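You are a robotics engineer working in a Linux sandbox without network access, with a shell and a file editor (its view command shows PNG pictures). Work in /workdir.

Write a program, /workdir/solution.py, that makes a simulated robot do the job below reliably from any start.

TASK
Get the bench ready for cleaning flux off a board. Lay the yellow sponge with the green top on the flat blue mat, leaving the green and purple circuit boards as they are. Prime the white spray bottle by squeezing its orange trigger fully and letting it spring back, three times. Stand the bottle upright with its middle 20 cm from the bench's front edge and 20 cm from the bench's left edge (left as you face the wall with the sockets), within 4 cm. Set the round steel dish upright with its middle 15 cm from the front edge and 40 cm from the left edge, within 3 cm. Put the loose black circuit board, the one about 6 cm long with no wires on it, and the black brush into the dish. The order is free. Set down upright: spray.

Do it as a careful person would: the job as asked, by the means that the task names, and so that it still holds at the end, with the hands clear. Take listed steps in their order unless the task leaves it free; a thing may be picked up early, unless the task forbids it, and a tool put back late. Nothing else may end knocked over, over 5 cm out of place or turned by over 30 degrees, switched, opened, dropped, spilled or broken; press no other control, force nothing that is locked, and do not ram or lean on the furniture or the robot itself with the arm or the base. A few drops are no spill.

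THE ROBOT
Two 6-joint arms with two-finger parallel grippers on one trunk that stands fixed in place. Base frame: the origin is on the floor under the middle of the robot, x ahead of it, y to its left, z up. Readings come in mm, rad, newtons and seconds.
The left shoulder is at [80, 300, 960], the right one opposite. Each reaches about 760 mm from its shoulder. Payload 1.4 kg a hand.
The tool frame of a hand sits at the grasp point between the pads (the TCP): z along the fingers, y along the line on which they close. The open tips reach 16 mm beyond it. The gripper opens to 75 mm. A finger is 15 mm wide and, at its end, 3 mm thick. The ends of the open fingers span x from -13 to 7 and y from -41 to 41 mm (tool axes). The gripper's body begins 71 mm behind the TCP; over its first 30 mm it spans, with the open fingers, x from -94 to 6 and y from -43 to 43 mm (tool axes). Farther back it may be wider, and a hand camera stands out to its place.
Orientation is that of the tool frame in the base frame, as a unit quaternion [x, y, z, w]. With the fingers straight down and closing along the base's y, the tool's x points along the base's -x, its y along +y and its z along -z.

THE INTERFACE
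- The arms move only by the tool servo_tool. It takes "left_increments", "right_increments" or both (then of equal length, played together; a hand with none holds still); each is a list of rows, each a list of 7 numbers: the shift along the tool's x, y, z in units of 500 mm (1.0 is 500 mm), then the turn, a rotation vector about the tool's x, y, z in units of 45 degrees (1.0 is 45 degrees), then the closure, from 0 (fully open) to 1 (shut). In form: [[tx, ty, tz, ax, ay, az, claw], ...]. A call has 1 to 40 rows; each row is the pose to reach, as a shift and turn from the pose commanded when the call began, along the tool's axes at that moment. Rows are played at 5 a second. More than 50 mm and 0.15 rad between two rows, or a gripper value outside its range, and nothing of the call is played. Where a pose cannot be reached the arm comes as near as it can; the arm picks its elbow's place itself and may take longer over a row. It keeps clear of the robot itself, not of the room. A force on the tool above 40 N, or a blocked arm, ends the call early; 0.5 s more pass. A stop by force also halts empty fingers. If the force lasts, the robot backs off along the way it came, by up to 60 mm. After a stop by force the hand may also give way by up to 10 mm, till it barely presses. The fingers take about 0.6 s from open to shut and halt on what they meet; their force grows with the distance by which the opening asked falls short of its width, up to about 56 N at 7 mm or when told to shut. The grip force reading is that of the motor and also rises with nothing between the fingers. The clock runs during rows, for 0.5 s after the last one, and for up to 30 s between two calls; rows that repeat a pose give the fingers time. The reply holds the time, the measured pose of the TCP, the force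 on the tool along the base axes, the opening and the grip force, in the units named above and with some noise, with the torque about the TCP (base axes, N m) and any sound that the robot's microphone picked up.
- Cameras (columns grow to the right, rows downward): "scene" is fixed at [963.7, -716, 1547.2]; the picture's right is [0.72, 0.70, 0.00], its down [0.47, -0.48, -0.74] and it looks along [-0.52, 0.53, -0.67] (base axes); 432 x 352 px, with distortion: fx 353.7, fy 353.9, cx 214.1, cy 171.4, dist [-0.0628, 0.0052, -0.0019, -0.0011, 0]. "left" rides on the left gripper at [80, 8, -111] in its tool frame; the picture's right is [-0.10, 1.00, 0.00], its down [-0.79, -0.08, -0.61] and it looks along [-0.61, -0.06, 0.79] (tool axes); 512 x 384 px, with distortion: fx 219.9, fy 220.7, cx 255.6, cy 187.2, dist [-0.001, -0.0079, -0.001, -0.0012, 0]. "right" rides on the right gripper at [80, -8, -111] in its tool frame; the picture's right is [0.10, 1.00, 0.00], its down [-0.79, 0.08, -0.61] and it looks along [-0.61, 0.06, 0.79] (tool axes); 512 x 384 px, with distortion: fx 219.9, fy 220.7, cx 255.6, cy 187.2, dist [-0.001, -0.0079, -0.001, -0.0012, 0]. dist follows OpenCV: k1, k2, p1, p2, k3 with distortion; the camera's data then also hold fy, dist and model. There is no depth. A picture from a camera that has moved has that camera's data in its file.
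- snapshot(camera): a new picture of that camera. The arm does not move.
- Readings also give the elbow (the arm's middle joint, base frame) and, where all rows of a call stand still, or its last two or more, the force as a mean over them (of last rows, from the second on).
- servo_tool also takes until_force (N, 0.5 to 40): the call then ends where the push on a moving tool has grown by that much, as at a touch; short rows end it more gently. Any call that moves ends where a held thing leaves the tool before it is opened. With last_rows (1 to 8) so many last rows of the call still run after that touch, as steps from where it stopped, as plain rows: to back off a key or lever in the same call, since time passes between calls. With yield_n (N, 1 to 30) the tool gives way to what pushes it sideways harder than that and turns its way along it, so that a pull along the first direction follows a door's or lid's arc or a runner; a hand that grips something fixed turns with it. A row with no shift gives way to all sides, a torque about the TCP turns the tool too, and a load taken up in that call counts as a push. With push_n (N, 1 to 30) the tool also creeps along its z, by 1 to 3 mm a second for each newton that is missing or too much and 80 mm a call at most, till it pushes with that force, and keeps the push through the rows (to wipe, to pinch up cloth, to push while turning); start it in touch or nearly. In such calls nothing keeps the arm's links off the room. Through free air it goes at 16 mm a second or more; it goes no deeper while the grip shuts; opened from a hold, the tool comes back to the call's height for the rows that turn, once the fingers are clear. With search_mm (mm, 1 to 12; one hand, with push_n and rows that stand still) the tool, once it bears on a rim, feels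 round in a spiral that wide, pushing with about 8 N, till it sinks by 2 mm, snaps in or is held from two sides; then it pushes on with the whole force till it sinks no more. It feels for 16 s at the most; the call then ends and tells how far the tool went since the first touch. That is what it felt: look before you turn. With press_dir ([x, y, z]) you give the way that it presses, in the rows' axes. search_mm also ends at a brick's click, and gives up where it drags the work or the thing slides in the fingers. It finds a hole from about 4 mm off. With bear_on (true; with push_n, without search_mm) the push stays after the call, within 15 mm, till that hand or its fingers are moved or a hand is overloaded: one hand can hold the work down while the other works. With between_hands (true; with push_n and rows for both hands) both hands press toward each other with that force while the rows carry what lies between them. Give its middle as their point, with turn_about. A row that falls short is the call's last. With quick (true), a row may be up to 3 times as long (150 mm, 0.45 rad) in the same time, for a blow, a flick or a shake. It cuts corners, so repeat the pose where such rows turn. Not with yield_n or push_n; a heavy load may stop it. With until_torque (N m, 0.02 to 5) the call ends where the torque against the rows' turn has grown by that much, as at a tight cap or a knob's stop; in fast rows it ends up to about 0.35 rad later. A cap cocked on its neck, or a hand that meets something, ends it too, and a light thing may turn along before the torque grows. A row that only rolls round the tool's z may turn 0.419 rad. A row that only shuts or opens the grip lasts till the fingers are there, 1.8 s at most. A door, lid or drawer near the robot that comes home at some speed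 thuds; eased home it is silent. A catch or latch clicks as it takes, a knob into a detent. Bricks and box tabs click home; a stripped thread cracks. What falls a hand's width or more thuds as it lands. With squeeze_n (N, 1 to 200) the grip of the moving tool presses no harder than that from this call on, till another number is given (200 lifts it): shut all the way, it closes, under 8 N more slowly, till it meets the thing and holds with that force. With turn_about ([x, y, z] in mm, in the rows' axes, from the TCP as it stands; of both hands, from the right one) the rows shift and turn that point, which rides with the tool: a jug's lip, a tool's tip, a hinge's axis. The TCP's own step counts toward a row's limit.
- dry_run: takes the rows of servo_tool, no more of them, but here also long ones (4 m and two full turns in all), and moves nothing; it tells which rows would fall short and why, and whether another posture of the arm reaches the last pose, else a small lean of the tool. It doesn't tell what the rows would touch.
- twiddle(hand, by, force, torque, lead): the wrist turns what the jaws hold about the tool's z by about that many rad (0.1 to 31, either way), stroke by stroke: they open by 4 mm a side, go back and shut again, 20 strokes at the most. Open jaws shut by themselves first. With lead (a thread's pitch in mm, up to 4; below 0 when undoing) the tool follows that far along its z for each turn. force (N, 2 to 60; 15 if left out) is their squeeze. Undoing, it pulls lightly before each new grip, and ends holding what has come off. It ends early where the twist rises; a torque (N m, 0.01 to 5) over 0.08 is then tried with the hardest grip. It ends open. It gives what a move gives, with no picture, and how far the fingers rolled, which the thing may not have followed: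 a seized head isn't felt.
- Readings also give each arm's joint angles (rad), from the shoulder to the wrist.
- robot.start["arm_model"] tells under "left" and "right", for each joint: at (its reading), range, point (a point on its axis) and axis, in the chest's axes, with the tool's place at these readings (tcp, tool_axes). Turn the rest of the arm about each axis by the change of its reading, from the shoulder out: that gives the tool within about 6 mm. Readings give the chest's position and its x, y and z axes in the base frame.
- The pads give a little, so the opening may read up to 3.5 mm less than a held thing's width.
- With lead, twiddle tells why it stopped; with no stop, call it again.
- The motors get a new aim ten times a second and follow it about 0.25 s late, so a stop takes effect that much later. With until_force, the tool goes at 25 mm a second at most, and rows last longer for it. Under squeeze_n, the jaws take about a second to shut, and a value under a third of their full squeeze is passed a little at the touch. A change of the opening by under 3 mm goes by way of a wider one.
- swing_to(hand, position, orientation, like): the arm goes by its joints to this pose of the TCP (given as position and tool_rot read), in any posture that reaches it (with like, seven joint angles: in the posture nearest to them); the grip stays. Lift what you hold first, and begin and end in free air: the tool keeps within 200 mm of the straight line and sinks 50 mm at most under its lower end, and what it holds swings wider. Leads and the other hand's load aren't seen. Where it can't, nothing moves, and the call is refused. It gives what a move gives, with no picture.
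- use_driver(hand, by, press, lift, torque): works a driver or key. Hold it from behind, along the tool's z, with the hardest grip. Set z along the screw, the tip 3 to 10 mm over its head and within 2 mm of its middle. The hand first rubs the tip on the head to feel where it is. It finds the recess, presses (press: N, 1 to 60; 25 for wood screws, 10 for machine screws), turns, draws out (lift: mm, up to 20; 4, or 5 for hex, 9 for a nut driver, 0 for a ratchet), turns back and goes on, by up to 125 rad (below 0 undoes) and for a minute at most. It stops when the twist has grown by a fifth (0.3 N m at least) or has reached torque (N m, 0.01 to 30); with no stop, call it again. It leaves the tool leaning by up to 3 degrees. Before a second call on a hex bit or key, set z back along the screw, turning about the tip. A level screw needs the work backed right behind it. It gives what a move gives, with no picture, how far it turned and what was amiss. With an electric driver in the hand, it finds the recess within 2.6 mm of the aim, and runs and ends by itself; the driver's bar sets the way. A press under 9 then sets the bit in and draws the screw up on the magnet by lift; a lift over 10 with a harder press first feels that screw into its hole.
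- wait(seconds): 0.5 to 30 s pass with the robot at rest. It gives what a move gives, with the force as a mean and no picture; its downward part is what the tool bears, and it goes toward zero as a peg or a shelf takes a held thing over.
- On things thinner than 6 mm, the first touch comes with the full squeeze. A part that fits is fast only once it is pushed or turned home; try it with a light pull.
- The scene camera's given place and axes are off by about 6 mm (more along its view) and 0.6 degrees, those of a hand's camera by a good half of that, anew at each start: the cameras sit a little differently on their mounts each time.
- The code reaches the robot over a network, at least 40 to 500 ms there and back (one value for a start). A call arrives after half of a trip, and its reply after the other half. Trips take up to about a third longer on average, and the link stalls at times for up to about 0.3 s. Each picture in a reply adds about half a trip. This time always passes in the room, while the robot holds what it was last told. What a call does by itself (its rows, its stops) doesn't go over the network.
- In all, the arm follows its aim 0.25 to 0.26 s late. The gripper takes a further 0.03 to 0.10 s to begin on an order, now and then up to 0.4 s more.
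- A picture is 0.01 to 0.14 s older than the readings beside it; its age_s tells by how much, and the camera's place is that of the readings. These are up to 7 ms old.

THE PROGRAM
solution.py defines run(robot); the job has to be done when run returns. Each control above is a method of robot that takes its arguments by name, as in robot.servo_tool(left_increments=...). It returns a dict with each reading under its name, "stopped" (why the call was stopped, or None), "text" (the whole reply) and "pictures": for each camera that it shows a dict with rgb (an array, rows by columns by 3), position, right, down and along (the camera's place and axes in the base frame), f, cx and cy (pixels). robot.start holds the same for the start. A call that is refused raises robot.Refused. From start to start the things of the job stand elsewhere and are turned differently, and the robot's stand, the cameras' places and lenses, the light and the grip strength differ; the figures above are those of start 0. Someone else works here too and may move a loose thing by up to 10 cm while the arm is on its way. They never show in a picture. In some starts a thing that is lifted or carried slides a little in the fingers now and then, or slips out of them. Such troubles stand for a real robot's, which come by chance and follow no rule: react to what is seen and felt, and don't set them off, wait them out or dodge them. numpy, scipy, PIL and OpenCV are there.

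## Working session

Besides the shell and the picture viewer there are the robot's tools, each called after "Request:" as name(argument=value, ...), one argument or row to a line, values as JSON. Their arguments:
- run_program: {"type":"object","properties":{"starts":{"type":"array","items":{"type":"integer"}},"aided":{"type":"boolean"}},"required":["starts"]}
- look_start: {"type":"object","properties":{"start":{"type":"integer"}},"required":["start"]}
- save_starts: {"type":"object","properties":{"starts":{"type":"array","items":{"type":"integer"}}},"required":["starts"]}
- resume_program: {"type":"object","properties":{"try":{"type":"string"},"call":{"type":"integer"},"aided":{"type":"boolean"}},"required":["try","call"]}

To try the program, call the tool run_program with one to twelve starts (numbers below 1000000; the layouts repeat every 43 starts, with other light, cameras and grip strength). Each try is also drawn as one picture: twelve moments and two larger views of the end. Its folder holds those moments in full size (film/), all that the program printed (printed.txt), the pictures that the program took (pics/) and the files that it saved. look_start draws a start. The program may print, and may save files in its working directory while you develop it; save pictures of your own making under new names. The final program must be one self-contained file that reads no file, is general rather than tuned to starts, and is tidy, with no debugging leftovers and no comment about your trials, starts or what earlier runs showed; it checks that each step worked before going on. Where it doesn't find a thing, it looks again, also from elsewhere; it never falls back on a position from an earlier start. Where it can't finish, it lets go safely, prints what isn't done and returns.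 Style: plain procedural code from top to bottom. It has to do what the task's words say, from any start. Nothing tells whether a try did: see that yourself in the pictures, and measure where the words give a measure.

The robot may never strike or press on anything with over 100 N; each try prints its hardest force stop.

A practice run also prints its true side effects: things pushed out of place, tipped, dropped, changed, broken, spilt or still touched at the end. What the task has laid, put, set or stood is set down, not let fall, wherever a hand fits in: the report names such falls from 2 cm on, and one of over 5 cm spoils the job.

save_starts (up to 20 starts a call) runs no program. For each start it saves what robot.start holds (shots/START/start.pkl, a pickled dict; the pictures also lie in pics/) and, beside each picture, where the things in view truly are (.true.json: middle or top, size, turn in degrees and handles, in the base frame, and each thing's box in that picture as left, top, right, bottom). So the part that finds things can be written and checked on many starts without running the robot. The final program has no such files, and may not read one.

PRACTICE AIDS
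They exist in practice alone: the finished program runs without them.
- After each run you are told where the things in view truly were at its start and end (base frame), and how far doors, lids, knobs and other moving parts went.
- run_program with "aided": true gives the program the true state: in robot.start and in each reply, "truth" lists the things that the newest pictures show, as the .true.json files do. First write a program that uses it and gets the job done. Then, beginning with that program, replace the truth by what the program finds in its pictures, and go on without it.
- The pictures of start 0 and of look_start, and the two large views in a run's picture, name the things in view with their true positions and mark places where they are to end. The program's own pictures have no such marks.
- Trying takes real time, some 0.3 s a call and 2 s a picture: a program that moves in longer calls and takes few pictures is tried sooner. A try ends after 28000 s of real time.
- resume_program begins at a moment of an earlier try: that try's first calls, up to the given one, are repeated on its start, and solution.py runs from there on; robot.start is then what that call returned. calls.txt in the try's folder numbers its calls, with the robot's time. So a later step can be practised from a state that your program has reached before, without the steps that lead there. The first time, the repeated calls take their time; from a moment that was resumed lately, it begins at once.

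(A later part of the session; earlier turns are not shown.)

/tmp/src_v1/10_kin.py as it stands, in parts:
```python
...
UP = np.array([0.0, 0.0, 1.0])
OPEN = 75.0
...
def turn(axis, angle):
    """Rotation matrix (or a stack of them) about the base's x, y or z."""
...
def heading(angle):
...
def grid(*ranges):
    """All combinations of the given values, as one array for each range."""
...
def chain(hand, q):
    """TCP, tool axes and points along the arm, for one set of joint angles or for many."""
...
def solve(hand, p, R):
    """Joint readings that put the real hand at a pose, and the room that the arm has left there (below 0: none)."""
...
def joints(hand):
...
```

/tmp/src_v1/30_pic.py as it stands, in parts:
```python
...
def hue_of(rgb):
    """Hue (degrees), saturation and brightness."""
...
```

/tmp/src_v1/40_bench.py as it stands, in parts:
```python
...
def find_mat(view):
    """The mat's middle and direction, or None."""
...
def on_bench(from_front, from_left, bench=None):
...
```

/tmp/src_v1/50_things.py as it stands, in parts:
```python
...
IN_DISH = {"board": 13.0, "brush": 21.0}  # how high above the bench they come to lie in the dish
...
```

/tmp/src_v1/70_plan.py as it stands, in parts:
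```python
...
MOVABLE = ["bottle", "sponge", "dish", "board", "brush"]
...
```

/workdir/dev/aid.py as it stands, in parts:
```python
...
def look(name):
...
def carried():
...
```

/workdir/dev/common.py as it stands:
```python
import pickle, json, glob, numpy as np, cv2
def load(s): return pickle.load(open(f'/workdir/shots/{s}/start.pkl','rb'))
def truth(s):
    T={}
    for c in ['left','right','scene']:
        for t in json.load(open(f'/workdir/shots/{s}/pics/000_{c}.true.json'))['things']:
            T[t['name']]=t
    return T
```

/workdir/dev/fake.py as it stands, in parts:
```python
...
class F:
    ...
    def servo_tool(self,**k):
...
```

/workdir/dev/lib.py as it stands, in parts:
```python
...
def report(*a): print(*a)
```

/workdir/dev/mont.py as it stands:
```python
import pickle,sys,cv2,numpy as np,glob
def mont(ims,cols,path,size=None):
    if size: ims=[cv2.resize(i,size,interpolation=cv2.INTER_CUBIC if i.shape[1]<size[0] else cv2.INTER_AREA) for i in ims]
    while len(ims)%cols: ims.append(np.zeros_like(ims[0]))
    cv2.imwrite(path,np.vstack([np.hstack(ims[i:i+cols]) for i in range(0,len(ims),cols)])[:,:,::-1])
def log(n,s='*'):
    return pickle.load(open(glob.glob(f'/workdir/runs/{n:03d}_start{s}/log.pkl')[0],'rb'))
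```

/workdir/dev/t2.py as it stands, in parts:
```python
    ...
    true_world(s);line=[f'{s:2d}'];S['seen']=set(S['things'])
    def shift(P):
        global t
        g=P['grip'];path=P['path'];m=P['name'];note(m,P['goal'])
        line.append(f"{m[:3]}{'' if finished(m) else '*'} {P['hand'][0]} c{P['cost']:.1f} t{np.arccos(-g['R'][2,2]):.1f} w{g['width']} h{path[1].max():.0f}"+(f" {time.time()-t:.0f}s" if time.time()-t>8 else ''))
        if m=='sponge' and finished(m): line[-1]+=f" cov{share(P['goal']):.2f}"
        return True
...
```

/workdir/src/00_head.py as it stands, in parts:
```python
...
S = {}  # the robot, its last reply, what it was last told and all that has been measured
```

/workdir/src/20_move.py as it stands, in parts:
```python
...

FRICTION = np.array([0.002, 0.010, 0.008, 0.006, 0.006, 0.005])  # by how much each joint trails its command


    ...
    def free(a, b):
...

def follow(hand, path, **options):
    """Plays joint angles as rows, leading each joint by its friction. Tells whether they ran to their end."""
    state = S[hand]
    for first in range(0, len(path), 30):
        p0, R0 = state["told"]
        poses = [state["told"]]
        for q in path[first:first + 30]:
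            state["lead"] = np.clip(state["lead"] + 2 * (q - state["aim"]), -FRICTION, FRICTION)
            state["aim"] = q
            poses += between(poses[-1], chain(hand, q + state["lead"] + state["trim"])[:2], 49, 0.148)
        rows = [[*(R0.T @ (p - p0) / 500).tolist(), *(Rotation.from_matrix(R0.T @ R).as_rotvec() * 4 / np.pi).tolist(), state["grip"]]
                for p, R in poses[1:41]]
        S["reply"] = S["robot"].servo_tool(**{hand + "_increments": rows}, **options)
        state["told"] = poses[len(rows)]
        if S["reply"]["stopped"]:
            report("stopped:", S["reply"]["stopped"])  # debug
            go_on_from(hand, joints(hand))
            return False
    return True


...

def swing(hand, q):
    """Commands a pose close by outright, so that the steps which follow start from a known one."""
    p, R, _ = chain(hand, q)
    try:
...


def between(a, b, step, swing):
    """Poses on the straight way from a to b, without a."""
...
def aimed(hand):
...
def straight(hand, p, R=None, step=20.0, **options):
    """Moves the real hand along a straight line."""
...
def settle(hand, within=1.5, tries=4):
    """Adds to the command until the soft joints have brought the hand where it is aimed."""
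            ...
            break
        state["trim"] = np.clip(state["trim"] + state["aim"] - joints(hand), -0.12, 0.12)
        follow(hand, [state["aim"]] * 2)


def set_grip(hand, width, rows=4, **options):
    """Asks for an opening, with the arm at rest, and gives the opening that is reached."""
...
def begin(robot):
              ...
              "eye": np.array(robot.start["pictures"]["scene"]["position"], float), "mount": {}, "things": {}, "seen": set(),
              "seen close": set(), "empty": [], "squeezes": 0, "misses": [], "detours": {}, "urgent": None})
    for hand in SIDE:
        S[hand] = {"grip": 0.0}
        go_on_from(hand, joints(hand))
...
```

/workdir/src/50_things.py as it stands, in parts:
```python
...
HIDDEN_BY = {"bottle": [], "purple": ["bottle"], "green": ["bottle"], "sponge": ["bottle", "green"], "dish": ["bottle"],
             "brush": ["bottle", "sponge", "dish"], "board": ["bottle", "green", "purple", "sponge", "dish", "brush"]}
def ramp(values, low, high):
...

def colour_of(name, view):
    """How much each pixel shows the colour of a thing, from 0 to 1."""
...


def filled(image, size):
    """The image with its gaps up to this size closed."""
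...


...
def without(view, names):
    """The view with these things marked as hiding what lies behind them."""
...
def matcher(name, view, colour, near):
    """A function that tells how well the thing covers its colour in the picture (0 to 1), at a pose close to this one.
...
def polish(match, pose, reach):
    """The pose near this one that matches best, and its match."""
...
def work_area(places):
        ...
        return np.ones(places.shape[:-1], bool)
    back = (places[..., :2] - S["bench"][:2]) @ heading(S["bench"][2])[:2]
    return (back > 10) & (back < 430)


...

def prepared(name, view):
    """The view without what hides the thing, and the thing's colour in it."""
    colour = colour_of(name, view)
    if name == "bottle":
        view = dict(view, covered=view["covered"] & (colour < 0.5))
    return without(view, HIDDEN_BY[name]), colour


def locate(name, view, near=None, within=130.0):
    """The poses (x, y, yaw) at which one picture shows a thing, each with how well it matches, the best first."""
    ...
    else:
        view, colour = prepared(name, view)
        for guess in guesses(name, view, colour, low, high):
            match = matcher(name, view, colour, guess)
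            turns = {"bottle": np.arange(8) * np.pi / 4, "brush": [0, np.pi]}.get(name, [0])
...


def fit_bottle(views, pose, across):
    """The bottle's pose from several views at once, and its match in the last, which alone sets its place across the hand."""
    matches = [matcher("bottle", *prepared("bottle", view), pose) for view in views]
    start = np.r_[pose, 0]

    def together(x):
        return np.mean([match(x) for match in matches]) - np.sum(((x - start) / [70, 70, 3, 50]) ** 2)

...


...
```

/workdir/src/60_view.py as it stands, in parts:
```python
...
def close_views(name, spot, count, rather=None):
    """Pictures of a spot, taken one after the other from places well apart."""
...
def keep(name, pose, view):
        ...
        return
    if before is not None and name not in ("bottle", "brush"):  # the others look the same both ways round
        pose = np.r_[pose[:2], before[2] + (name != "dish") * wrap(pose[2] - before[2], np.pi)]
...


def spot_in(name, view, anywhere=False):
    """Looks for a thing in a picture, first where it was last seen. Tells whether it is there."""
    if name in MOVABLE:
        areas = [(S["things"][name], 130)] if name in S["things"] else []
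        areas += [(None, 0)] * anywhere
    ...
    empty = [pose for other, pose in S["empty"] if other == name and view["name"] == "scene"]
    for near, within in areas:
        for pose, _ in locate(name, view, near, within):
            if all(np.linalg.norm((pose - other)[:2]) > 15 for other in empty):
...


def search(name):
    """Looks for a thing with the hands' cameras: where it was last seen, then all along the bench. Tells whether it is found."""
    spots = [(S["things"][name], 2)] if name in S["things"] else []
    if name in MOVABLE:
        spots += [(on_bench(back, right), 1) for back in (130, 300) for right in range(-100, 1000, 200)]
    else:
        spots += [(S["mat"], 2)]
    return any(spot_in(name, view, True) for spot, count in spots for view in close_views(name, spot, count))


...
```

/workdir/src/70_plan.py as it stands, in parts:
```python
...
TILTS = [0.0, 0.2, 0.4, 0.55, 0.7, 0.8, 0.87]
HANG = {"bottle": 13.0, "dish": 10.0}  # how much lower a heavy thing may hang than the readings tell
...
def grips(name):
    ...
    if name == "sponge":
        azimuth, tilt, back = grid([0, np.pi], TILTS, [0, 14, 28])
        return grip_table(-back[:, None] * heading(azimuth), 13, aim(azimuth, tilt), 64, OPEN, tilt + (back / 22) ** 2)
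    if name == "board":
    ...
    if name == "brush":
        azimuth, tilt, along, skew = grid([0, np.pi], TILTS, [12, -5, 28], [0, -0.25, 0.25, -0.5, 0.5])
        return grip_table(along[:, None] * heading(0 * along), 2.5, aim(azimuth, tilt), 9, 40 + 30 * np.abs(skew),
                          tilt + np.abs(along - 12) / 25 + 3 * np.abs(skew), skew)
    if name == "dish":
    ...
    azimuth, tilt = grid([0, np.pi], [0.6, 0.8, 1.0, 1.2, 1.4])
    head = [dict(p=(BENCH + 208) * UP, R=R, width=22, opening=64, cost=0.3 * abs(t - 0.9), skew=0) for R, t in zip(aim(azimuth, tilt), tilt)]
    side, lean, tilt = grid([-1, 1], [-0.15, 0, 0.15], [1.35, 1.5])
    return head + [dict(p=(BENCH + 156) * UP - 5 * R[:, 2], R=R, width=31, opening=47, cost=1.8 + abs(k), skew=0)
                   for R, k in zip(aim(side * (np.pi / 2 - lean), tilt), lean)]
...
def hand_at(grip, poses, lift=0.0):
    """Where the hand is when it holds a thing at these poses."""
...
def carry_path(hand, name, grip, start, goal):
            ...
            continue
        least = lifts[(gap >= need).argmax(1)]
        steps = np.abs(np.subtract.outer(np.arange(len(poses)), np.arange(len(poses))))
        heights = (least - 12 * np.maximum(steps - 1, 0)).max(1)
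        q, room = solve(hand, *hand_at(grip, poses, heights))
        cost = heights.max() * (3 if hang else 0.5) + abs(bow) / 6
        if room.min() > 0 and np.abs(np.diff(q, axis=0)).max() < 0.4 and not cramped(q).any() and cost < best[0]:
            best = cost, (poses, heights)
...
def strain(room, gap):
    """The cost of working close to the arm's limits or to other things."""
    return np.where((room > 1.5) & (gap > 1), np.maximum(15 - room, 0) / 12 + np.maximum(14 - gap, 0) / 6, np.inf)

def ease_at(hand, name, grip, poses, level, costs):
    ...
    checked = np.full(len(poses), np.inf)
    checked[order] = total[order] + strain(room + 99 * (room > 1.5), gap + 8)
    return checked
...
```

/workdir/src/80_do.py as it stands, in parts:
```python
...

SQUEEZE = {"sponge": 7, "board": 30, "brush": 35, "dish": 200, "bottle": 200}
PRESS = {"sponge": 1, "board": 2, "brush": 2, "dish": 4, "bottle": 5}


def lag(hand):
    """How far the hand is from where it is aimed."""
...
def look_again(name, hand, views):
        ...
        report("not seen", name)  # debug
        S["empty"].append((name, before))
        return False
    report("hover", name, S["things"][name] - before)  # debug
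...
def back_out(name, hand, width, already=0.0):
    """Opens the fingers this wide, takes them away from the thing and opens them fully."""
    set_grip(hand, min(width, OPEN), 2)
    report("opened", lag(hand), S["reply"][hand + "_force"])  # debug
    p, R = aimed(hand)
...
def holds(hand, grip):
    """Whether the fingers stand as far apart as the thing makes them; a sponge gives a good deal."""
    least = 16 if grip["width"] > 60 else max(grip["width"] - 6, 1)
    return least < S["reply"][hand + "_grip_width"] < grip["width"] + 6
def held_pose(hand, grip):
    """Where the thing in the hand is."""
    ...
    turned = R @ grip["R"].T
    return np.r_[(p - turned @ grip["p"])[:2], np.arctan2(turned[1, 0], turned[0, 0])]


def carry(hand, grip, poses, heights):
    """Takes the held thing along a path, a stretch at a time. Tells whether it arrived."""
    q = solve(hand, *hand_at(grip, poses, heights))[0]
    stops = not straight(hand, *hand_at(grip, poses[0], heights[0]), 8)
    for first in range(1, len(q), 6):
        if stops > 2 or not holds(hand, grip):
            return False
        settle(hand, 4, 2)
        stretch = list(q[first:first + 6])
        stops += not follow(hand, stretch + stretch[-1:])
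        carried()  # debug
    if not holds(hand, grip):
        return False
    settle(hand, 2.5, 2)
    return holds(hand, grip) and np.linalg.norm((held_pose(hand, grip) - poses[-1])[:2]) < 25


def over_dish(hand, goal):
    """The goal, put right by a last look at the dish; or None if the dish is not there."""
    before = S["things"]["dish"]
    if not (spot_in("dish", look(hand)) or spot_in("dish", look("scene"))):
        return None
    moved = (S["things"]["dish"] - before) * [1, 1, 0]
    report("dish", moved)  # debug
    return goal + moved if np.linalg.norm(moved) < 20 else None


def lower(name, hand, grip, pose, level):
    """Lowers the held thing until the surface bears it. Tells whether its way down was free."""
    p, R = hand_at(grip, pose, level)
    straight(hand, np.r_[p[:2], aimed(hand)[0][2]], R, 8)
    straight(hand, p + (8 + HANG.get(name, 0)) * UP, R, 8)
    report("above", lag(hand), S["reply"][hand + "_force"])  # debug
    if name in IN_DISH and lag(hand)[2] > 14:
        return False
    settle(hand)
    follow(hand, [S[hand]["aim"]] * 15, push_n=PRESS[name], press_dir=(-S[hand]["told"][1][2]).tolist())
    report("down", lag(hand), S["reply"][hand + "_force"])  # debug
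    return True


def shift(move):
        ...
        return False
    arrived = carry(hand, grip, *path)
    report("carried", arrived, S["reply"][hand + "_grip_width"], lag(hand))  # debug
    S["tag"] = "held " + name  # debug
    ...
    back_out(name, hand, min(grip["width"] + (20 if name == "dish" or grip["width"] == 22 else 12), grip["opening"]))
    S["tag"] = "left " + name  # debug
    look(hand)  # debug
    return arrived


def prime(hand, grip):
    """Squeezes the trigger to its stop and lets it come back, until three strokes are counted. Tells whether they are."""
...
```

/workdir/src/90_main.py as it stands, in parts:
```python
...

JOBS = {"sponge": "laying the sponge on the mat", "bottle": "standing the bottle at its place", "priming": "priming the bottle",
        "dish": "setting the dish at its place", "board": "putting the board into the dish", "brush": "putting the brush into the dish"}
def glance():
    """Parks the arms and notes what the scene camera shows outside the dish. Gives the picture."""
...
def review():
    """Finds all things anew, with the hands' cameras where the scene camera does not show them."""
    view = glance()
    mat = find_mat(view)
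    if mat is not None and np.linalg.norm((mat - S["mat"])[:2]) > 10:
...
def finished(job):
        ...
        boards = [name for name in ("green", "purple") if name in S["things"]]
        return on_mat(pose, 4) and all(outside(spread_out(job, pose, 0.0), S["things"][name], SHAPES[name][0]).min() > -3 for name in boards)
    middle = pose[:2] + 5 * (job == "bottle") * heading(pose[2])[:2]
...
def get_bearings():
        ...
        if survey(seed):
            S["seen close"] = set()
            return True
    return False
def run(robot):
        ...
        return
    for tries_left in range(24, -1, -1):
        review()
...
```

```bash
cd /workdir; cp -r src /tmp/src_v2; python3 - <<'EOF'
import re
def sub(f, a, b, n=1):
    s=open(f).read(); assert s.count(a)>=1, (f,a); assert n==0 or s.count(a)==n,(f,a,s.count(a)); open(f,'w').write(s.replace(a,b))
M='src/20_move.py'
sub(M,'''FRICTION = np.array([0.002, 0.010, 0.008, 0.006, 0.006, 0.005])  # by how much each joint trails its command
''','''# By how much each joint trails its command; how much more for each mm of lever; how far it gives for each mm of the bottle's lever.
FRICTION = np.array([2.5, 1.0, 7.0, 3.8, 4.2, 4.6]) * 1e-3
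FRICTION_BY_LEVER = np.array([0, 2.4, 0, 1.9, 3.0, 0]) * 1e-5
GIVE = np.array([0, 6.5, 7.4, 52, 50, 50]) * 1e-5
''')
s=open(M).read()
a=s.index('def follow(');b=s.index('def swing(')
s=s[:a]+'''def levers(hand, q, point):
    """The lever that a weight at this point of the tool frame has on each joint."""
    p, R, _ = chain(hand, q + np.vstack([np.zeros(6), 1e-3 * np.eye(6)]))
    z = (p + R @ point)[:, 2]
    return (z[0] - z[1:]) / 1e-3


def follow(hand, path, load=None, pace=49.0, **options):
    """Plays joint angles as rows, leading each joint by its friction and its give. Tells whether they ran to their end.

    The load (in bottles) that the hand is to bear changes evenly on the way.
    """
    state = S[hand]
    loads = np.linspace(state["load"], state["load"] if load is None else load, len(path) + 1)[1:]
    for first in range(0, len(path), 30):
        p0, R0 = state["told"]
        poses = [state["told"]]
        for q, borne in zip(path[first:first + 30], loads[first:]):
            friction = FRICTION + FRICTION_BY_LEVER * np.abs(levers(hand, q, np.zeros(3)))
            state["trim"] = state["trim"] * (borne / state["load"] if borne < state["load"] else 1.0)
            state.update(lead=np.clip(state["lead"] + 2 * (q - state["aim"]) / friction, -1, 1), aim=q, load=borne)
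            extra = state["lead"] * friction + state["trim"] - borne * GIVE * levers(hand, q, state["load at"])
            poses += between(poses[-1], chain(hand, q + extra)[:2], pace, pace / 331)
        rows = [[*(R0.T @ (p - p0) / 500).tolist(), *(Rotation.from_matrix(R0.T @ R).as_rotvec() * 4 / np.pi).tolist(), state["grip"]]
                for p, R in poses[1:41]]
        S["reply"] = S["robot"].servo_tool(**{hand + "_increments": rows}, **options)
        state["told"] = poses[len(rows)]
        if S["reply"]["stopped"]:
            report("stopped:", S["reply"]["stopped"])  # debug
            go_on_from(hand, joints(hand))
            return False
    return True


def go_on_from(hand, q):
    S[hand].update(aim=q, told=chain(hand, q)[:2], lead=np.zeros(6), trim=np.zeros(6))


'''+s[b:]
open(M,'w').write(s)
sub(M,'''        state["trim"] = np.clip(state["trim"] + state["aim"] - joints(hand), -0.12, 0.12)
        follow(hand, [state["aim"]] * 2)
''','''        off = state["aim"] - joints(hand)
        off *= np.abs(off) > 0.0015
        state["trim"] = np.clip(state["trim"] + np.where(off * state["lead"] < 0, 0.4, 0.75) * off, -0.07, 0.07)
        state["lead"] = np.where(off != 0, np.sign(off), state["lead"])
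        follow(hand, [state["aim"]] * 2, pace=6.0)
''')
sub(M,'''S[hand] = {"grip": 0.0}''','''S[hand] = {"grip": 0.0, "load": 0.0, "load at": np.zeros(3)}''')
sub(M,'''"seen close": set(), "empty": [],''','''"seen close": set(), "empty": [], "calibrated": False,''')

T='src/50_things.py'
s=open(T).read()
a=s.index('def colour_of(');b=s.index('def filled(')
s=s[:a]+'''def colours_of(name, view):
    """How much each pixel shows the colour of a thing, from 0 to 1; for a hand's camera, as it may look in various lights."""
    rgb, close = view["rgb"], view["name"] != "scene"
    hue, saturation, value = hue_of(rgb)
    pale = rgb[(saturation < 0.35) & (value > 60) & (value < 240)]
    hue, saturation, value = hue_of(rgb * (pale.mean() / pale.mean(0)) if len(pale) > 500 else rgb)
    if name in IN_DISH:
        size = 2 * int(view["K"][0, 0] * (35 / 160 if close else 35 / 800)) + 1
        around = cv2.morphologyEx(cv2.blur(value, (3, 3)), cv2.MORPH_CLOSE, np.ones((size, size), np.uint8))
        levels = [(0.25, 0.18), (0.35, 0.26), (0.5, 0.38), (0.66, 0.52)] if close else [(0.55, 0.33)]
        return [ramp(value / (around + 1), *level) * ramp(saturation * value, 45, 25) for level in levels]
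    middle, spread, least = {"bottle": (31, 13, 0.4), "sponge": (130, 35, 0.15), "green": (135, 35, 0.15), "purple": (270, 35, 0.15)}[name]
    plain = ramp(np.abs(hue - middle), spread + 6, spread) * ramp(saturation, least, 1.7 * least) * ramp(value, 10, 22)
    if name == "bottle" and close:
        glaring = ramp(rgb[..., 0], 235, 248) * ramp(np.abs(hue - 42), 28, 22) * ramp(saturation, 0.15, 0.3)
        return [plain, np.maximum(plain, glaring)]
    return [plain]


'''+s[b:]
a=s.index('def prepared(');b=s.index('def locate(')
s=s[:a]+'''def prepared(name, view):
    """Pairs of the view without what hides the thing, and the thing's colour in it."""
    return [(without(dict(view, covered=view["covered"] & (colour < 0.5 if name == "bottle" else True)), HIDDEN_BY[name]), colour)
            for colour in colours_of(name, view)]


'''+s[b:]
open(T,'w').write(s)
sub(T,'''    else:
        view, colour = prepared(name, view)
        for guess in''','''    for view, colour in prepared(name, view) if name != "dish" else []:
        for guess in''')
sub(T,'''    matches = [matcher("bottle", *prepared("bottle", view), pose) for view in views]
    start = np.r_[pose, 0]
''','''    start = np.r_[pose, 0]
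    matches = [max([matcher("bottle", *pair, pose) for pair in prepared("bottle", view)], key=lambda match: polish(match, start, 6.0)[1])
               for view in views]
''')
sub(T,'''    back = (places[..., :2] - S["bench"][:2]) @ heading(S["bench"][2])[:2]
    return (back > 10) & (back < 430)''','''    back, left = np.moveaxis((places[..., :2] - S["bench"][:2]) @ turn(2, S["bench"][2])[:2, :2], -1, 0)
    return (back > 10) & (back < 430) & ((left < -12) | (not S["calibrated"]))''')

V='src/60_view.py'
sub(V,'''name not in ("bottle", "brush"):  # the others look the same both ways round''','''name != "bottle":  # the others are handled the same both ways round''')
sub(V,'''def spot_in(name, view, anywhere=False):''','''def spot_in(name, view, anywhere=False, within=130.0):''')
sub(V,'''areas = [(S["things"][name], 130)] if''','''areas = [(S["things"][name], within)] if''')
sub(V,'''    for near, within in areas:
        for pose, _ in locate(name, view, near, within):''','''    for near, reach in areas:
        for pose, _ in locate(name, view, near, reach):''')
sub(V,'''def search(name):
    """Looks for a thing with the hands' cameras: where it was last seen, then all along the bench. Tells whether it is found."""
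    spots = [(S["things"][name], 2)] if name in S["things"] else []
    if name in MOVABLE:
        spots += [(on_bench(back, right), 1) for back in (130, 300) for right in range(-100, 1000, 200)]
    else:
        spots += [(S["mat"], 2)]
    return any(spot_in(name, view, True) for spot, count in spots for view in close_views(name, spot, count))
''','''def confirm(name):
    """Looks with the hands' cameras where a thing was last seen. If it is not there, the scene camera is not believed there again."""
    pose = S["things"][name]
    if any(spot_in(name, view) for view in close_views(name, pose, 3)):
        return True
    S["empty"].append((name, pose))
    S["seen"].discard(name)
    return False


def search(name):
    """Looks for a thing with the hands' cameras: where it was last seen, then all along the bench. Tells whether it is found."""
    spots = [(S["things"][name], 2)] if name in S["things"] else []
    if name in MOVABLE:
        spots += [(on_bench(back, right), 1) for back in (130, 300) for right in range(100, 1000, 200)]
    else:
        spots += [(S["mat"], 2)]
    return any(spot_in(name, view, True) for spot, count in spots for view in close_views(name, spot, count))
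''')

P='src/70_plan.py'
sub(P,'''grid([0, np.pi], TILTS, [12, -5, 28], [0, -0.25, 0.25, -0.5, 0.5])''','''grid([0, np.pi], TILTS, [0, -18, 18], [0, -0.25, 0.25, -0.5, 0.5])''')
sub(P,'''tilt + np.abs(along - 12) / 25 +''','''tilt + np.abs(along) / 25 +''')
sub(P,'''cost=0.3 * abs(t - 0.9), skew=0)''','''cost=1.5 * (t - 0.6), skew=0)''')
sub(P,'''opening=47, cost=1.8 + abs(k), skew=0)''','''opening=47, cost=2.8 + abs(k), skew=0)''')
sub(P,'''grid([0, np.pi], TILTS, [0, 14, 28])''','''grid([0, np.pi], TILTS, [0, 12, 24])''')
sub(P,'''tilt + (back / 22) ** 2)''','''tilt + (back / 18) ** 2)''')
sub(P,'''        least = lifts[(gap >= need).argmax(1)]
''','''        least = lifts[(gap >= need).argmax(1)]
        if name in IN_DISH and np.linalg.norm((goal - S["things"]["dish"])[:2]) < 58:
            least[-1] = max(least[-1], 58)
''')
sub(P,'''if room.min() > 0 and np.abs(np.diff''','''if room.min() > 2 and np.abs(np.diff''')
sub(P,'''np.where((room > 1.5) & (gap > 1), np.maximum(15 - room, 0) / 12''','''np.where((room > 3) & (gap > 1), np.maximum(15 - room, 0) / 8''')
sub(P,'''strain(room + 99 * (room > 1.5), gap + 8)''','''strain(room + 99 * (room > 3), gap + 8)''')

D='src/80_do.py'
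sub(D,'''SQUEEZE = {"sponge": 7, "board": 30, "brush": 35, "dish": 200, "bottle": 200}
PRESS = {"sponge": 1, "board": 2, "brush": 2, "dish": 4, "bottle": 5}
''','''SQUEEZE = {"sponge": 3.5, "board": 30, "brush": 35, "dish": 200, "bottle": 200}
WEIGHT = {"bottle": 1.0, "dish": 0.65}
''')
sub(D,'''        S["empty"].append((name, before))
        return False''','''        S["doubt"].add(name)
        return False''')
sub(M,'''"seen close": set(), "empty": [],''','''"seen close": set(), "doubt": set(), "empty": [],''')
sub(D,'''    set_grip(hand, min(width, OPEN), 2)
''','''    if S[hand]["load"]:
        follow(hand, [S[hand]["aim"]] * 6, load=0.0)
    set_grip(hand, min(width, OPEN), 2)
''')
sub(D,'''least = 16 if grip["width"] > 60''','''least = 36 if grip["width"] > 60''')
sub(D,'''    return np.r_[(p - turned @ grip["p"])[:2], np.arctan2(turned[1, 0], turned[0, 0])]''','''    yaw = np.arctan2(turned[1, 0], turned[0, 0])
    return np.r_[(p - turn(2, yaw) @ grip["p"])[:2], yaw]''')
s=open(D).read()
a=s.index('def carry(');b=s.index('def shift(')
s=s[:a]+'''def carry(hand, grip, poses, heights):
    """Lifts the held thing and takes it along a path, a stretch at a time. Tells whether it arrived."""
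    q = solve(hand, *hand_at(grip, poses, heights))[0]
    stops = not straight(hand, *hand_at(grip, poses[0], heights[0]), 8)
    report("  lifted", lag(hand), S["reply"][hand + "_force"])  # debug
    for first in range(1, len(q), 8):
        if holds(hand, grip):
            settle(hand, 5, 3)
        if stops > 2 or not holds(hand, grip) or np.linalg.norm(lag(hand)) > 15:
            return False
        stretch = list(q[first:first + 8])
        stops += not follow(hand, stretch + stretch[-1:])
        carried()  # debug
    if holds(hand, grip):
        settle(hand, 3, 2)
    return holds(hand, grip) and np.linalg.norm((held_pose(hand, grip) - poses[-1])[:2]) < 25


def over_dish(hand, goal):
    """The goal, put right by a last look at the dish; or None if the dish is not there."""
    before = S["things"]["dish"]
    if not (spot_in("dish", look(hand), within=21) or spot_in("dish", look("scene"))):
        return None
    moved = (S["things"]["dish"] - before) * [1, 1, 0]
    report("dish", moved)  # debug
    return goal + moved if np.linalg.norm(moved) < 25 else None


def lower(name, hand, grip, pose, level):
    """Lowers the held thing until the surface bears it. Tells whether its way down was free."""
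    p, R = hand_at(grip, pose, level)
    straight(hand, np.r_[p[:2], aimed(hand)[0][2]], R, 8)
    straight(hand, p + (9 + HANG.get(name, 0)) * UP, R, 8)
    report("above", lag(hand), S["reply"][hand + "_force"])  # debug
    if name in IN_DISH and lag(hand)[2] > 14:
        return False
    settle(hand, 2, 3)
    report("settled", lag(hand), S["reply"][hand + "_force"])  # debug
    straight(hand, p - (0 if name in HANG else 3) * UP, R, 4)
    report("down", lag(hand), S["reply"][hand + "_force"])  # debug
    return True


'''+s[b:]
open(D,'w').write(s)
sub(D,'''    arrived = carry(hand, grip, *path)
    report("carried"''','''    if name in WEIGHT:
        S[hand]["load at"] = -(grip["p"] * [1, 1, 0]) @ grip["R"]
        follow(hand, [S[hand]["aim"]] * 6, load=WEIGHT[name])
        report("  borne", lag(hand), S["reply"][hand + "_force"])  # debug
    arrived = carry(hand, grip, *path)
    report("carried"''')
sub(D,'''    S["tag"] = "left " + name  # debug
    look(hand)  # debug
''','''    S["tag"] = "left " + name  # debug
    if name == "sponge":
        spot_in(name, look(hand), within=30)
    else:  # debug
        look(hand)  # debug
''')

J='src/90_main.py'
sub(J,'''    view = glance()
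    mat = find_mat(view)''','''    seen_close = set(S["seen close"])
    view = glance()
    for name in sorted((S["doubt"] | (seen_close - S["seen close"])) & S["seen"] & set(MOVABLE)):
        report("confirm", name)  # debug
        confirm(name)
    S["doubt"] = set()
    mat = find_mat(view)''')
sub(J,'''.min() > -3 for name in boards)''','''.min() > -5 for name in boards)''')
sub(J,'''            S["seen close"] = set()
''','''            S["seen close"], S["calibrated"] = set(), True
''')
sub(J,'''for tries_left in range(24, -1, -1):''','''for tries_left in range(ROUNDS, -1, -1):''')
sub(J,'''JOBS = {''','''ROUNDS = 14
JOBS = {''')
EOF
grep -n "colour_of\|prepared\|FRICTION" dev/*.py | head -20; cat dev/t2.py; cat dev/lib.py; sh dev/mk.sh
```

```text
dev/j1.py:35:        s=A[(A[:,1]==1)&(A[:,14+j]*sg>0.9*1000*FRICTION[j])]
dev/j3.py:23:        D[kind].append(np.r_[k,r['err']-r['lead']-r['trim'],r['lead']/FRICTION/1000,arms(h,r['aim']/1000)/100,r['daim'],h=='left'])
dev/t3.py:15:                ms.append((v,matcher('bottle',v,colour_of('bottle',v),fs[0][0]),v['place'].copy()))
dev/v3.py:13:        ims.append(np.vstack([f(v)]+[f(dict(v,rgb=255*np.dstack([colour_of('board',v,sh)]*3))) for sh in (False,True)]))
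from lib import *
import lib
for s in map(int,sys.argv[1:]):
    true_world(s);line=[f'{s:2d}'];S['seen']=set(S['things'])
    def shift(P):
        global t
        g=P['grip'];path=P['path'];m=P['name'];note(m,P['goal'])
        line.append(f"{m[:3]}{'' if finished(m) else '*'} {P['hand'][0]} c{P['cost']:.1f} t{np.arccos(-g['R'][2,2]):.1f} w{g['width']} h{path[1].max():.0f}"+(f" {time.time()-t:.0f}s" if time.time()-t>8 else ''))
        if m=='sponge' and finished(m): line[-1]+=f" cov{share(P['goal']):.2f}"
        return True
    def prime(hand,grip):
        S['squeezes']=3;line.append(f"P {hand[0]}{taking_cost('bottle',hand,grip):.1f}");return True
    lib.shift=shift;lib.prime=prime
    for k in range(14):
        t=time.time()
        jobs = sorted([job for job in JOBS if not finished(job)], key=lambda job: job != S["urgent"])
        unfinished = [name for name in MOVABLE if name in jobs]
        if not (any(attempt(job, unfinished, False) for job in jobs) or any(attempt(job, MOVABLE, True) for job in jobs)): break
    print(" | ".join(line),jobs or '',flush=True)
import os; os.environ['OMP_NUM_THREADS']='1'; os.environ['OPENBLAS_NUM_THREADS']='1'
import glob,sys,time,pickle,json
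sys.path.insert(0,'/workdir/dev')
from common import load,truth
from mont import mont,log
for f in sorted(glob.glob('/workdir/src/[0-9]*.py')): exec(compile(open(f).read(),f,'exec'))
np.set_printoptions(precision=2,suppress=True,linewidth=200)
def reset():
    S.clear(); S.update({'mount':{},'things':{},'arm':{h:ARM_MEAN.copy() for h in SIDE},'scene':np.zeros(6),'eye':np.array([963.7,-716,1547.]),'seen':set(),'squeezes':0,'misses':[],'detours':{},'seen close':set(),'empty':[],'urgent':None})
def tbench(s):
    B=truth(s).get('bench left corner',{'top':[500,70]})['top'];return np.array([B[0]-170,B[1]+230,0])
def tpose(t): return np.array([*t['centre'][:2],np.radians(t['yaw'])])
def dots(im,uv,k=1,col=(255,0,0)):
    for p in np.reshape(uv,(-1,2)):
        cv2.circle(im,(int(round((p[0]+.5)*k-.5)),int(round((p[1]+.5)*k-.5))),1,col,-1)
def img(v,k=1): return cv2.resize(np.clip(v['rgb'],0,255).astype(np.uint8),None,fx=k,fy=k,interpolation=cv2.INTER_CUBIC)
def restore(e):
    reset(); S.update(pickle.loads(pickle.dumps(e['state']))); S['reply']=e['reply']
    return make_view(e['name'],e['pic'])
def state(n,s): return pickle.load(open(f'/workdir/runs/{n:03d}_start{s}/state.pkl','rb'))
def recal(n,s):
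    L=log(n,s);st=state(n,s);reset();S['mount']=st['mount'];S['things']=st['things'];S['reply']=L[0]['reply']
    vs=[make_view(e['name'],e['pic']) for e in L if e['tag']=='cal']
    S['mat']=find_mat(vs[-1]);S['bench']=find_front(vs[-1],S['mat'])
    t=time.time();print(calibrate(vs[-1],vs[:-1]),time.time()-t,S['mat'],S['bench'])
    return L
def plane(v,o,a,b,ra,rb,k=4,gain=1.2):
    A,B=np.meshgrid(np.arange(*ra,1/k),np.arange(*rb,1/k)[::-1]);P=o+A[...,None]*a+B[...,None]*b
    im=np.clip(sample(v['rgb'],project(v,P))*gain,0,255).astype(np.uint8).copy()
    for x in range(ra[0],ra[1],10):
        for z in range(rb[0],rb[1],10): cv2.circle(im,(int((x-ra[0])*k),int((rb[1]-z)*k)),1,(0,0,255),-1)
        if x%20==0: cv2.putText(im,str(x),(int((x-ra[0])*k)-8,im.shape[0]-4),0,0.4,(255,0,0))
    for z in range(rb[0],rb[1],20): cv2.putText(im,str(z),(0,int((rb[1]-z)*k)+4),0,0.4,(255,0,0))
    return im
NAMES={"bottle":"flux remover spray","dish":"parts dish","board":"spare controller board","brush":"flux brush","sponge":"sponge","green":"green power board","purple":"purple pasted board"}
def tp(T,n):
    t=T.get(NAMES[n])
    if t is None: return None
    c=np.array(t['centre'][:2]);a=np.radians(t.get('yaw',0))
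    if n=='bottle': a+=np.pi;c=c-10*heading(a)[:2]
    if n=='sponge': a=box_of(np.array(t['corners']))[0][2]
    return np.r_[c,a]
def perr(n,p,t):
    d=p-t;d[2]=0 if n=='dish' else np.degrees(wrap(d[2],2*np.pi if n in('bottle','brush') else np.pi));return d
def draw(im,v,n,pose,k=1):
    if n=='dish': dots(im,project(v,np.r_[pose[:2],RIM_TOP]+RIM*heading(np.arange(40)*np.pi/20)),k);return
    for part,sh in MODELS[n][0]:
        h=cv2.convexHull(np.round(((project(v,placed(part,pose))+.5)*k-.5)*4).astype(np.int32));cv2.polylines(im,[h],True,(255,0,0) if sh else (0,0,255),1,cv2.LINE_AA,2)
def use(n,s):
    L=log(n,s);st=state(n,s);reset();S.update(st);return L
def mk(e):
    S['reply']=e['reply'];return make_view(e['name'],e['pic'])
def true_world(s):
    reset();T=truth(s);S['bench']=tbench(s)*1.0;S['mat']=tpose(T['blue heat-proof board']);S['squeezes']=0;S['misses']=[];S['seen']=set(NAMES);S['detours']={}
    for n in NAMES:
        if tp(T,n) is not None: S['things'][n]=tp(T,n)
    m=S['mat']
    S['things']['green']=placed(np.array([-40.,0,0]),m)+[0,0,m[2]+0.1];S['things']['purple']=placed(np.array([65.,-10,0]),m)+[0,0,m[2]-0.14]
def share(p):
    x,y=grid(np.linspace(-46,46,24),np.linspace(-31,31,17));return (outside(placed(np.c_[x,y,0*x],p),S['mat'],(0,130,70,0))<0).mean()
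def report(*a): print(*a)
```

```bash
cd /workdir/dev; nproc; sed -i "s/'empty':\[\],'urgent':None}/'empty':[],'urgent':None,'doubt':set(),'calibrated':True}/" lib.py; time (seq 0 29 | xargs -P $(nproc) -n 2 python3 t2.py | sort -n | cut -c1-260)
```

```text
2
 0 | spo l c5.6 t0.9 w64 h29 cov0.68 | bot l c1.4 t1.2 w22 h33 | P l0.0 | dis l c0.0 t0.3 w3 h30 | boa r c0.8 t0.6 w29 h58 | bru r c0.5 t0.4 w9 h58 
 1 | spo l c4.9 t0.7 w64 h29 cov0.77 | bot l c1.1 t0.8 w22 h33 | P l0.0 | dis l c0.0 t0.3 w3 h30 | boa r c0.5 t0.4 w29 h58 | bru r c0.7 t0.4 w9 h58 
 2 | spo l c4.9 t0.8 w64 h29 cov0.77 | bot l c1.4 t0.6 w22 h33 | P r0.0 | dis l c0.0 t0.3 w3 h30 | boa r c0.7 t0.6 w29 h58 | bru r c0.2 t0.2 w9 h58 
 3 | spo l c5.0 t0.8 w64 h29 cov0.77 | bot r c1.5 t1.4 w22 h33 | P l0.0 | dis r c0.0 t0.3 w3 h30 | boa r c1.2 t0.4 w52 h58 | bru r c0.3 t0.2 w9 h58 
 4 | spo l c5.0 t0.8 w64 h29 cov0.77 | bot l c1.9 t0.8 w22 h33 | P r0.0 | dis l c0.0 t0.3 w3 h30 | boa r c3.5 t0.9 w52 h58 | bru r c0.6 t0.6 w9 h58 
 5 | spo l c5.1 t0.8 w64 h29 cov0.77 | bot l c2.8 t1.4 w31 h33 | P l0.0 | dis r c0.0 t0.3 w3 h39 | boa r c0.9 t0.7 w29 h58 | bru r c1.6 t0.8 w9 h58 
 6 | spo r c6.3 t0.9 w64 h38 cov0.64 | bot l c1.2 t0.8 w22 h33 | P l0.0 | dis l c0.0 t0.3 w3 h30 | boa r c1.4 t0.6 w52 h58 | bru r c0.6 t0.4 w9 h58 
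 7 | bot* r c8.4 t1.5 w31 h33 | spo l c5.1 t0.7 w64 h29 cov0.77 | bot l c3.1 t1.5 w31 h33 | P l0.0 | dis l c0.0 t0.3 w3 h30 | boa r c0.5 t0.4 w29 h58 | bru r c0.5 t0.4 w9 h58 
 8 | spo l c5.2 t0.7 w64 h29 cov0.76 | bot l c0.9 t0.8 w22 h33 | P l0.0 | dis l c0.0 t0.3 w3 h30 | boa r c0.4 t0.4 w29 h58 | bru r c0.2 t0.2 w9 h58 
 9 | spo l c4.8 t0.7 w64 h29 cov0.77 | bot l c1.3 t0.6 w22 h33 | P r0.0 | dis r c0.0 t0.3 w3 h30 | boa r c1.2 t0.4 w52 h58 | bru r c0.2 t0.2 w9 h58 
10 | spo l c4.8 t0.6 w64 h29 cov0.77 | bot l c1.1 t0.6 w22 h33 | P l0.0 | dis l c0.0 t0.3 w3 h30 | boa r c0.5 t0.2 w29 h58 | bru r c0.2 t0.0 w9 h58 
11 | spo l c4.9 t0.7 w64 h29 cov0.77 | bot l c2.8 t1.4 w31 h33 | P l0.0 | dis r c0.0 t0.3 w3 h30 | boa r c0.4 t0.4 w29 h58 | bru r c0.2 t0.2 w9 h58 
12 | spo l c5.0 t0.6 w64 h29 cov0.76 | bot l c2.8 t1.4 w31 h33 | P l0.0 | dis l c0.0 t0.3 w3 h30 | boa r c2.3 t0.8 w29 h58 | bru r c0.4 t0.4 w9 h58 
13 | spo l c4.9 t0.8 w64 h29 cov0.77 | bot l c2.2 t0.8 w22 h33 | P r0.0 | dis l c0.0 t0.3 w3 h30 | boa r c0.8 t0.6 w29 h58 | bru r c1.6 t0.8 w9 h58 
14 | spo l c5.0 t0.7 w64 h29 cov0.77 | bot r c2.7 t1.4 w22 h33 | P l0.0 | dis l c0.0 t0.3 w3 h30 | boa r c1.3 t0.4 w52 h58 | bru r c0.5 t0.4 w9 h58 
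15 | spo l c4.9 t0.8 w64 h29 cov0.77 | bot l c2.8 t0.8 w22 h33 | P l0.0 | dis r c0.0 t0.3 w3 h30 | boa r c0.8 t0.7 w29 h58 | bru r c2.3 t0.8 w9 h58 
16 | spo r c7.0 t0.9 w64 h29 cov0.63 | bot l c1.3 t0.8 w22 h33 | P l0.0 | dis r c0.0 t0.3 w3 h30 | boa r c0.6 t0.6 w29 h58 | bru r c1.6 t0.6 w9 h58 
17 | spo l c4.9 t0.8 w64 h29 cov0.77 | bot l c1.9 t0.8 w22 h33 | P r0.0 | dis l c0.0 t0.3 w3 h30 | boa r c1.8 t0.7 w52 h58 | bru r c0.6 t0.6 w9 h58 
18 | bot* r c4.6 t1.4 w22 h33 | spo l c5.0 t0.9 w64 h29 cov0.72 | bot r c2.7 t1.4 w22 h33 | P l0.0 | dis r c0.0 t0.3 w3 h30 | boa r c1.6 t0.6 w52 h58 | bru r c0.5 t0.4 w9 h58 
19 | spo l c4.9 t0.8 w64 h29 cov0.77 | bot l c1.4 t1.0 w22 h33 | P l0.0 | dis l c0.0 t0.3 w3 h30 | boa r c1.8 t0.7 w52 h58 | bru r c0.6 t0.6 w9 h58 
20 | spo l c4.8 t0.4 w64 h29 cov0.77 | bot l c2.9 t1.4 w31 h33 | P l0.4 | dis l c0.0 t0.3 w3 h30 | boa r c1.2 t0.4 w52 h58 | bru r c0.4 t0.2 w9 h58 
21 | spo l c4.7 t0.4 w64 h29 cov0.77 | bot l c1.0 t0.6 w22 h33 | P l0.0 | dis l c0.0 t0.3 w3 h30 | boa r c0.4 t0.2 w29 h58 | bru r c0.3 t0.2 w9 h58 
22 | spo r c7.5 t0.9 w64 h29 cov0.63 | bot l c3.1 t1.4 w31 h33 | P l0.0 | dis r c0.0 t0.3 w3 h30 | boa r c4.4 t0.9 w52 h58 | bru r c0.5 t0.4 w9 h58 
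23 | spo l c4.9 t0.8 w64 h29 cov0.77 | bot l c2.8 t1.4 w31 h33 | P l0.0 | dis l c0.0 t0.3 w3 h30 | boa r c0.3 t0.2 w29 h58 | bru r c0.3 t0.2 w9 h58 
24 | bot* r c6.6 t1.4 w22 h61 | spo l c5.6 t0.9 w64 h29 cov0.68 | bot r c1.1 t1.2 w22 h42 | P l0.0 | dis r c0.0 t0.3 w3 h30 | boa r c0.6 t0.6 w29 h58 | bru r c0.5 t0.4 w9 h58 
25 | bot* r c8.2 t1.4 w31 h61 | spo l c4.9 t0.7 w64 h29 cov0.77 | bot r c1.2 t1.2 w22 h33 | P l0.0 | dis l c0.0 t0.3 w3 h30 | boa r c1.2 t0.4 w52 h58 | bru r c1.8 t0.6 w9 h58 
26 | spo r c11.2 t0.7 w64 h20 cov0.64 | bot l c1.2 t0.8 w22 h33 | P l0.0 | dis l c0.0 t0.3 w3 h30 | boa r c1.2 t0.4 w52 h58 | bru r c0.3 t0.2 w9 h58 
27 | spo l c4.9 t0.6 w64 h29 cov0.77 | bot l c1.4 t0.6 w22 h33 | P r0.0 | dis l c0.0 t0.3 w3 h30 | boa r c0.9 t0.7 w29 h58 | bru r c0.4 t0.4 w9 h58 
28 | bot* r c7.7 t1.2 w22 h51 | spo l c5.0 t0.7 w64 h29 cov0.77 | bot r c1.3 t1.2 w22 h51 | P l0.0 | dis l c0.0 t0.3 w3 h30 | boa r c0.4 t0.4 w29 h58 | bru r c0.3 t0.2 w9 h58 
29 | spo l c5.1 t0.8 w64 h29 cov0.77 | bot l c1.7 t0.8 w22 h33 | P l0.0 | dis l c0.0 t0.3 w3 h30 | boa r c1.2 t0.8 w29 h58 | bru r c0.5 t0.4 w9 h58 
real	1m39.660s
user	3m6.833s
sys	0m3.764s
```

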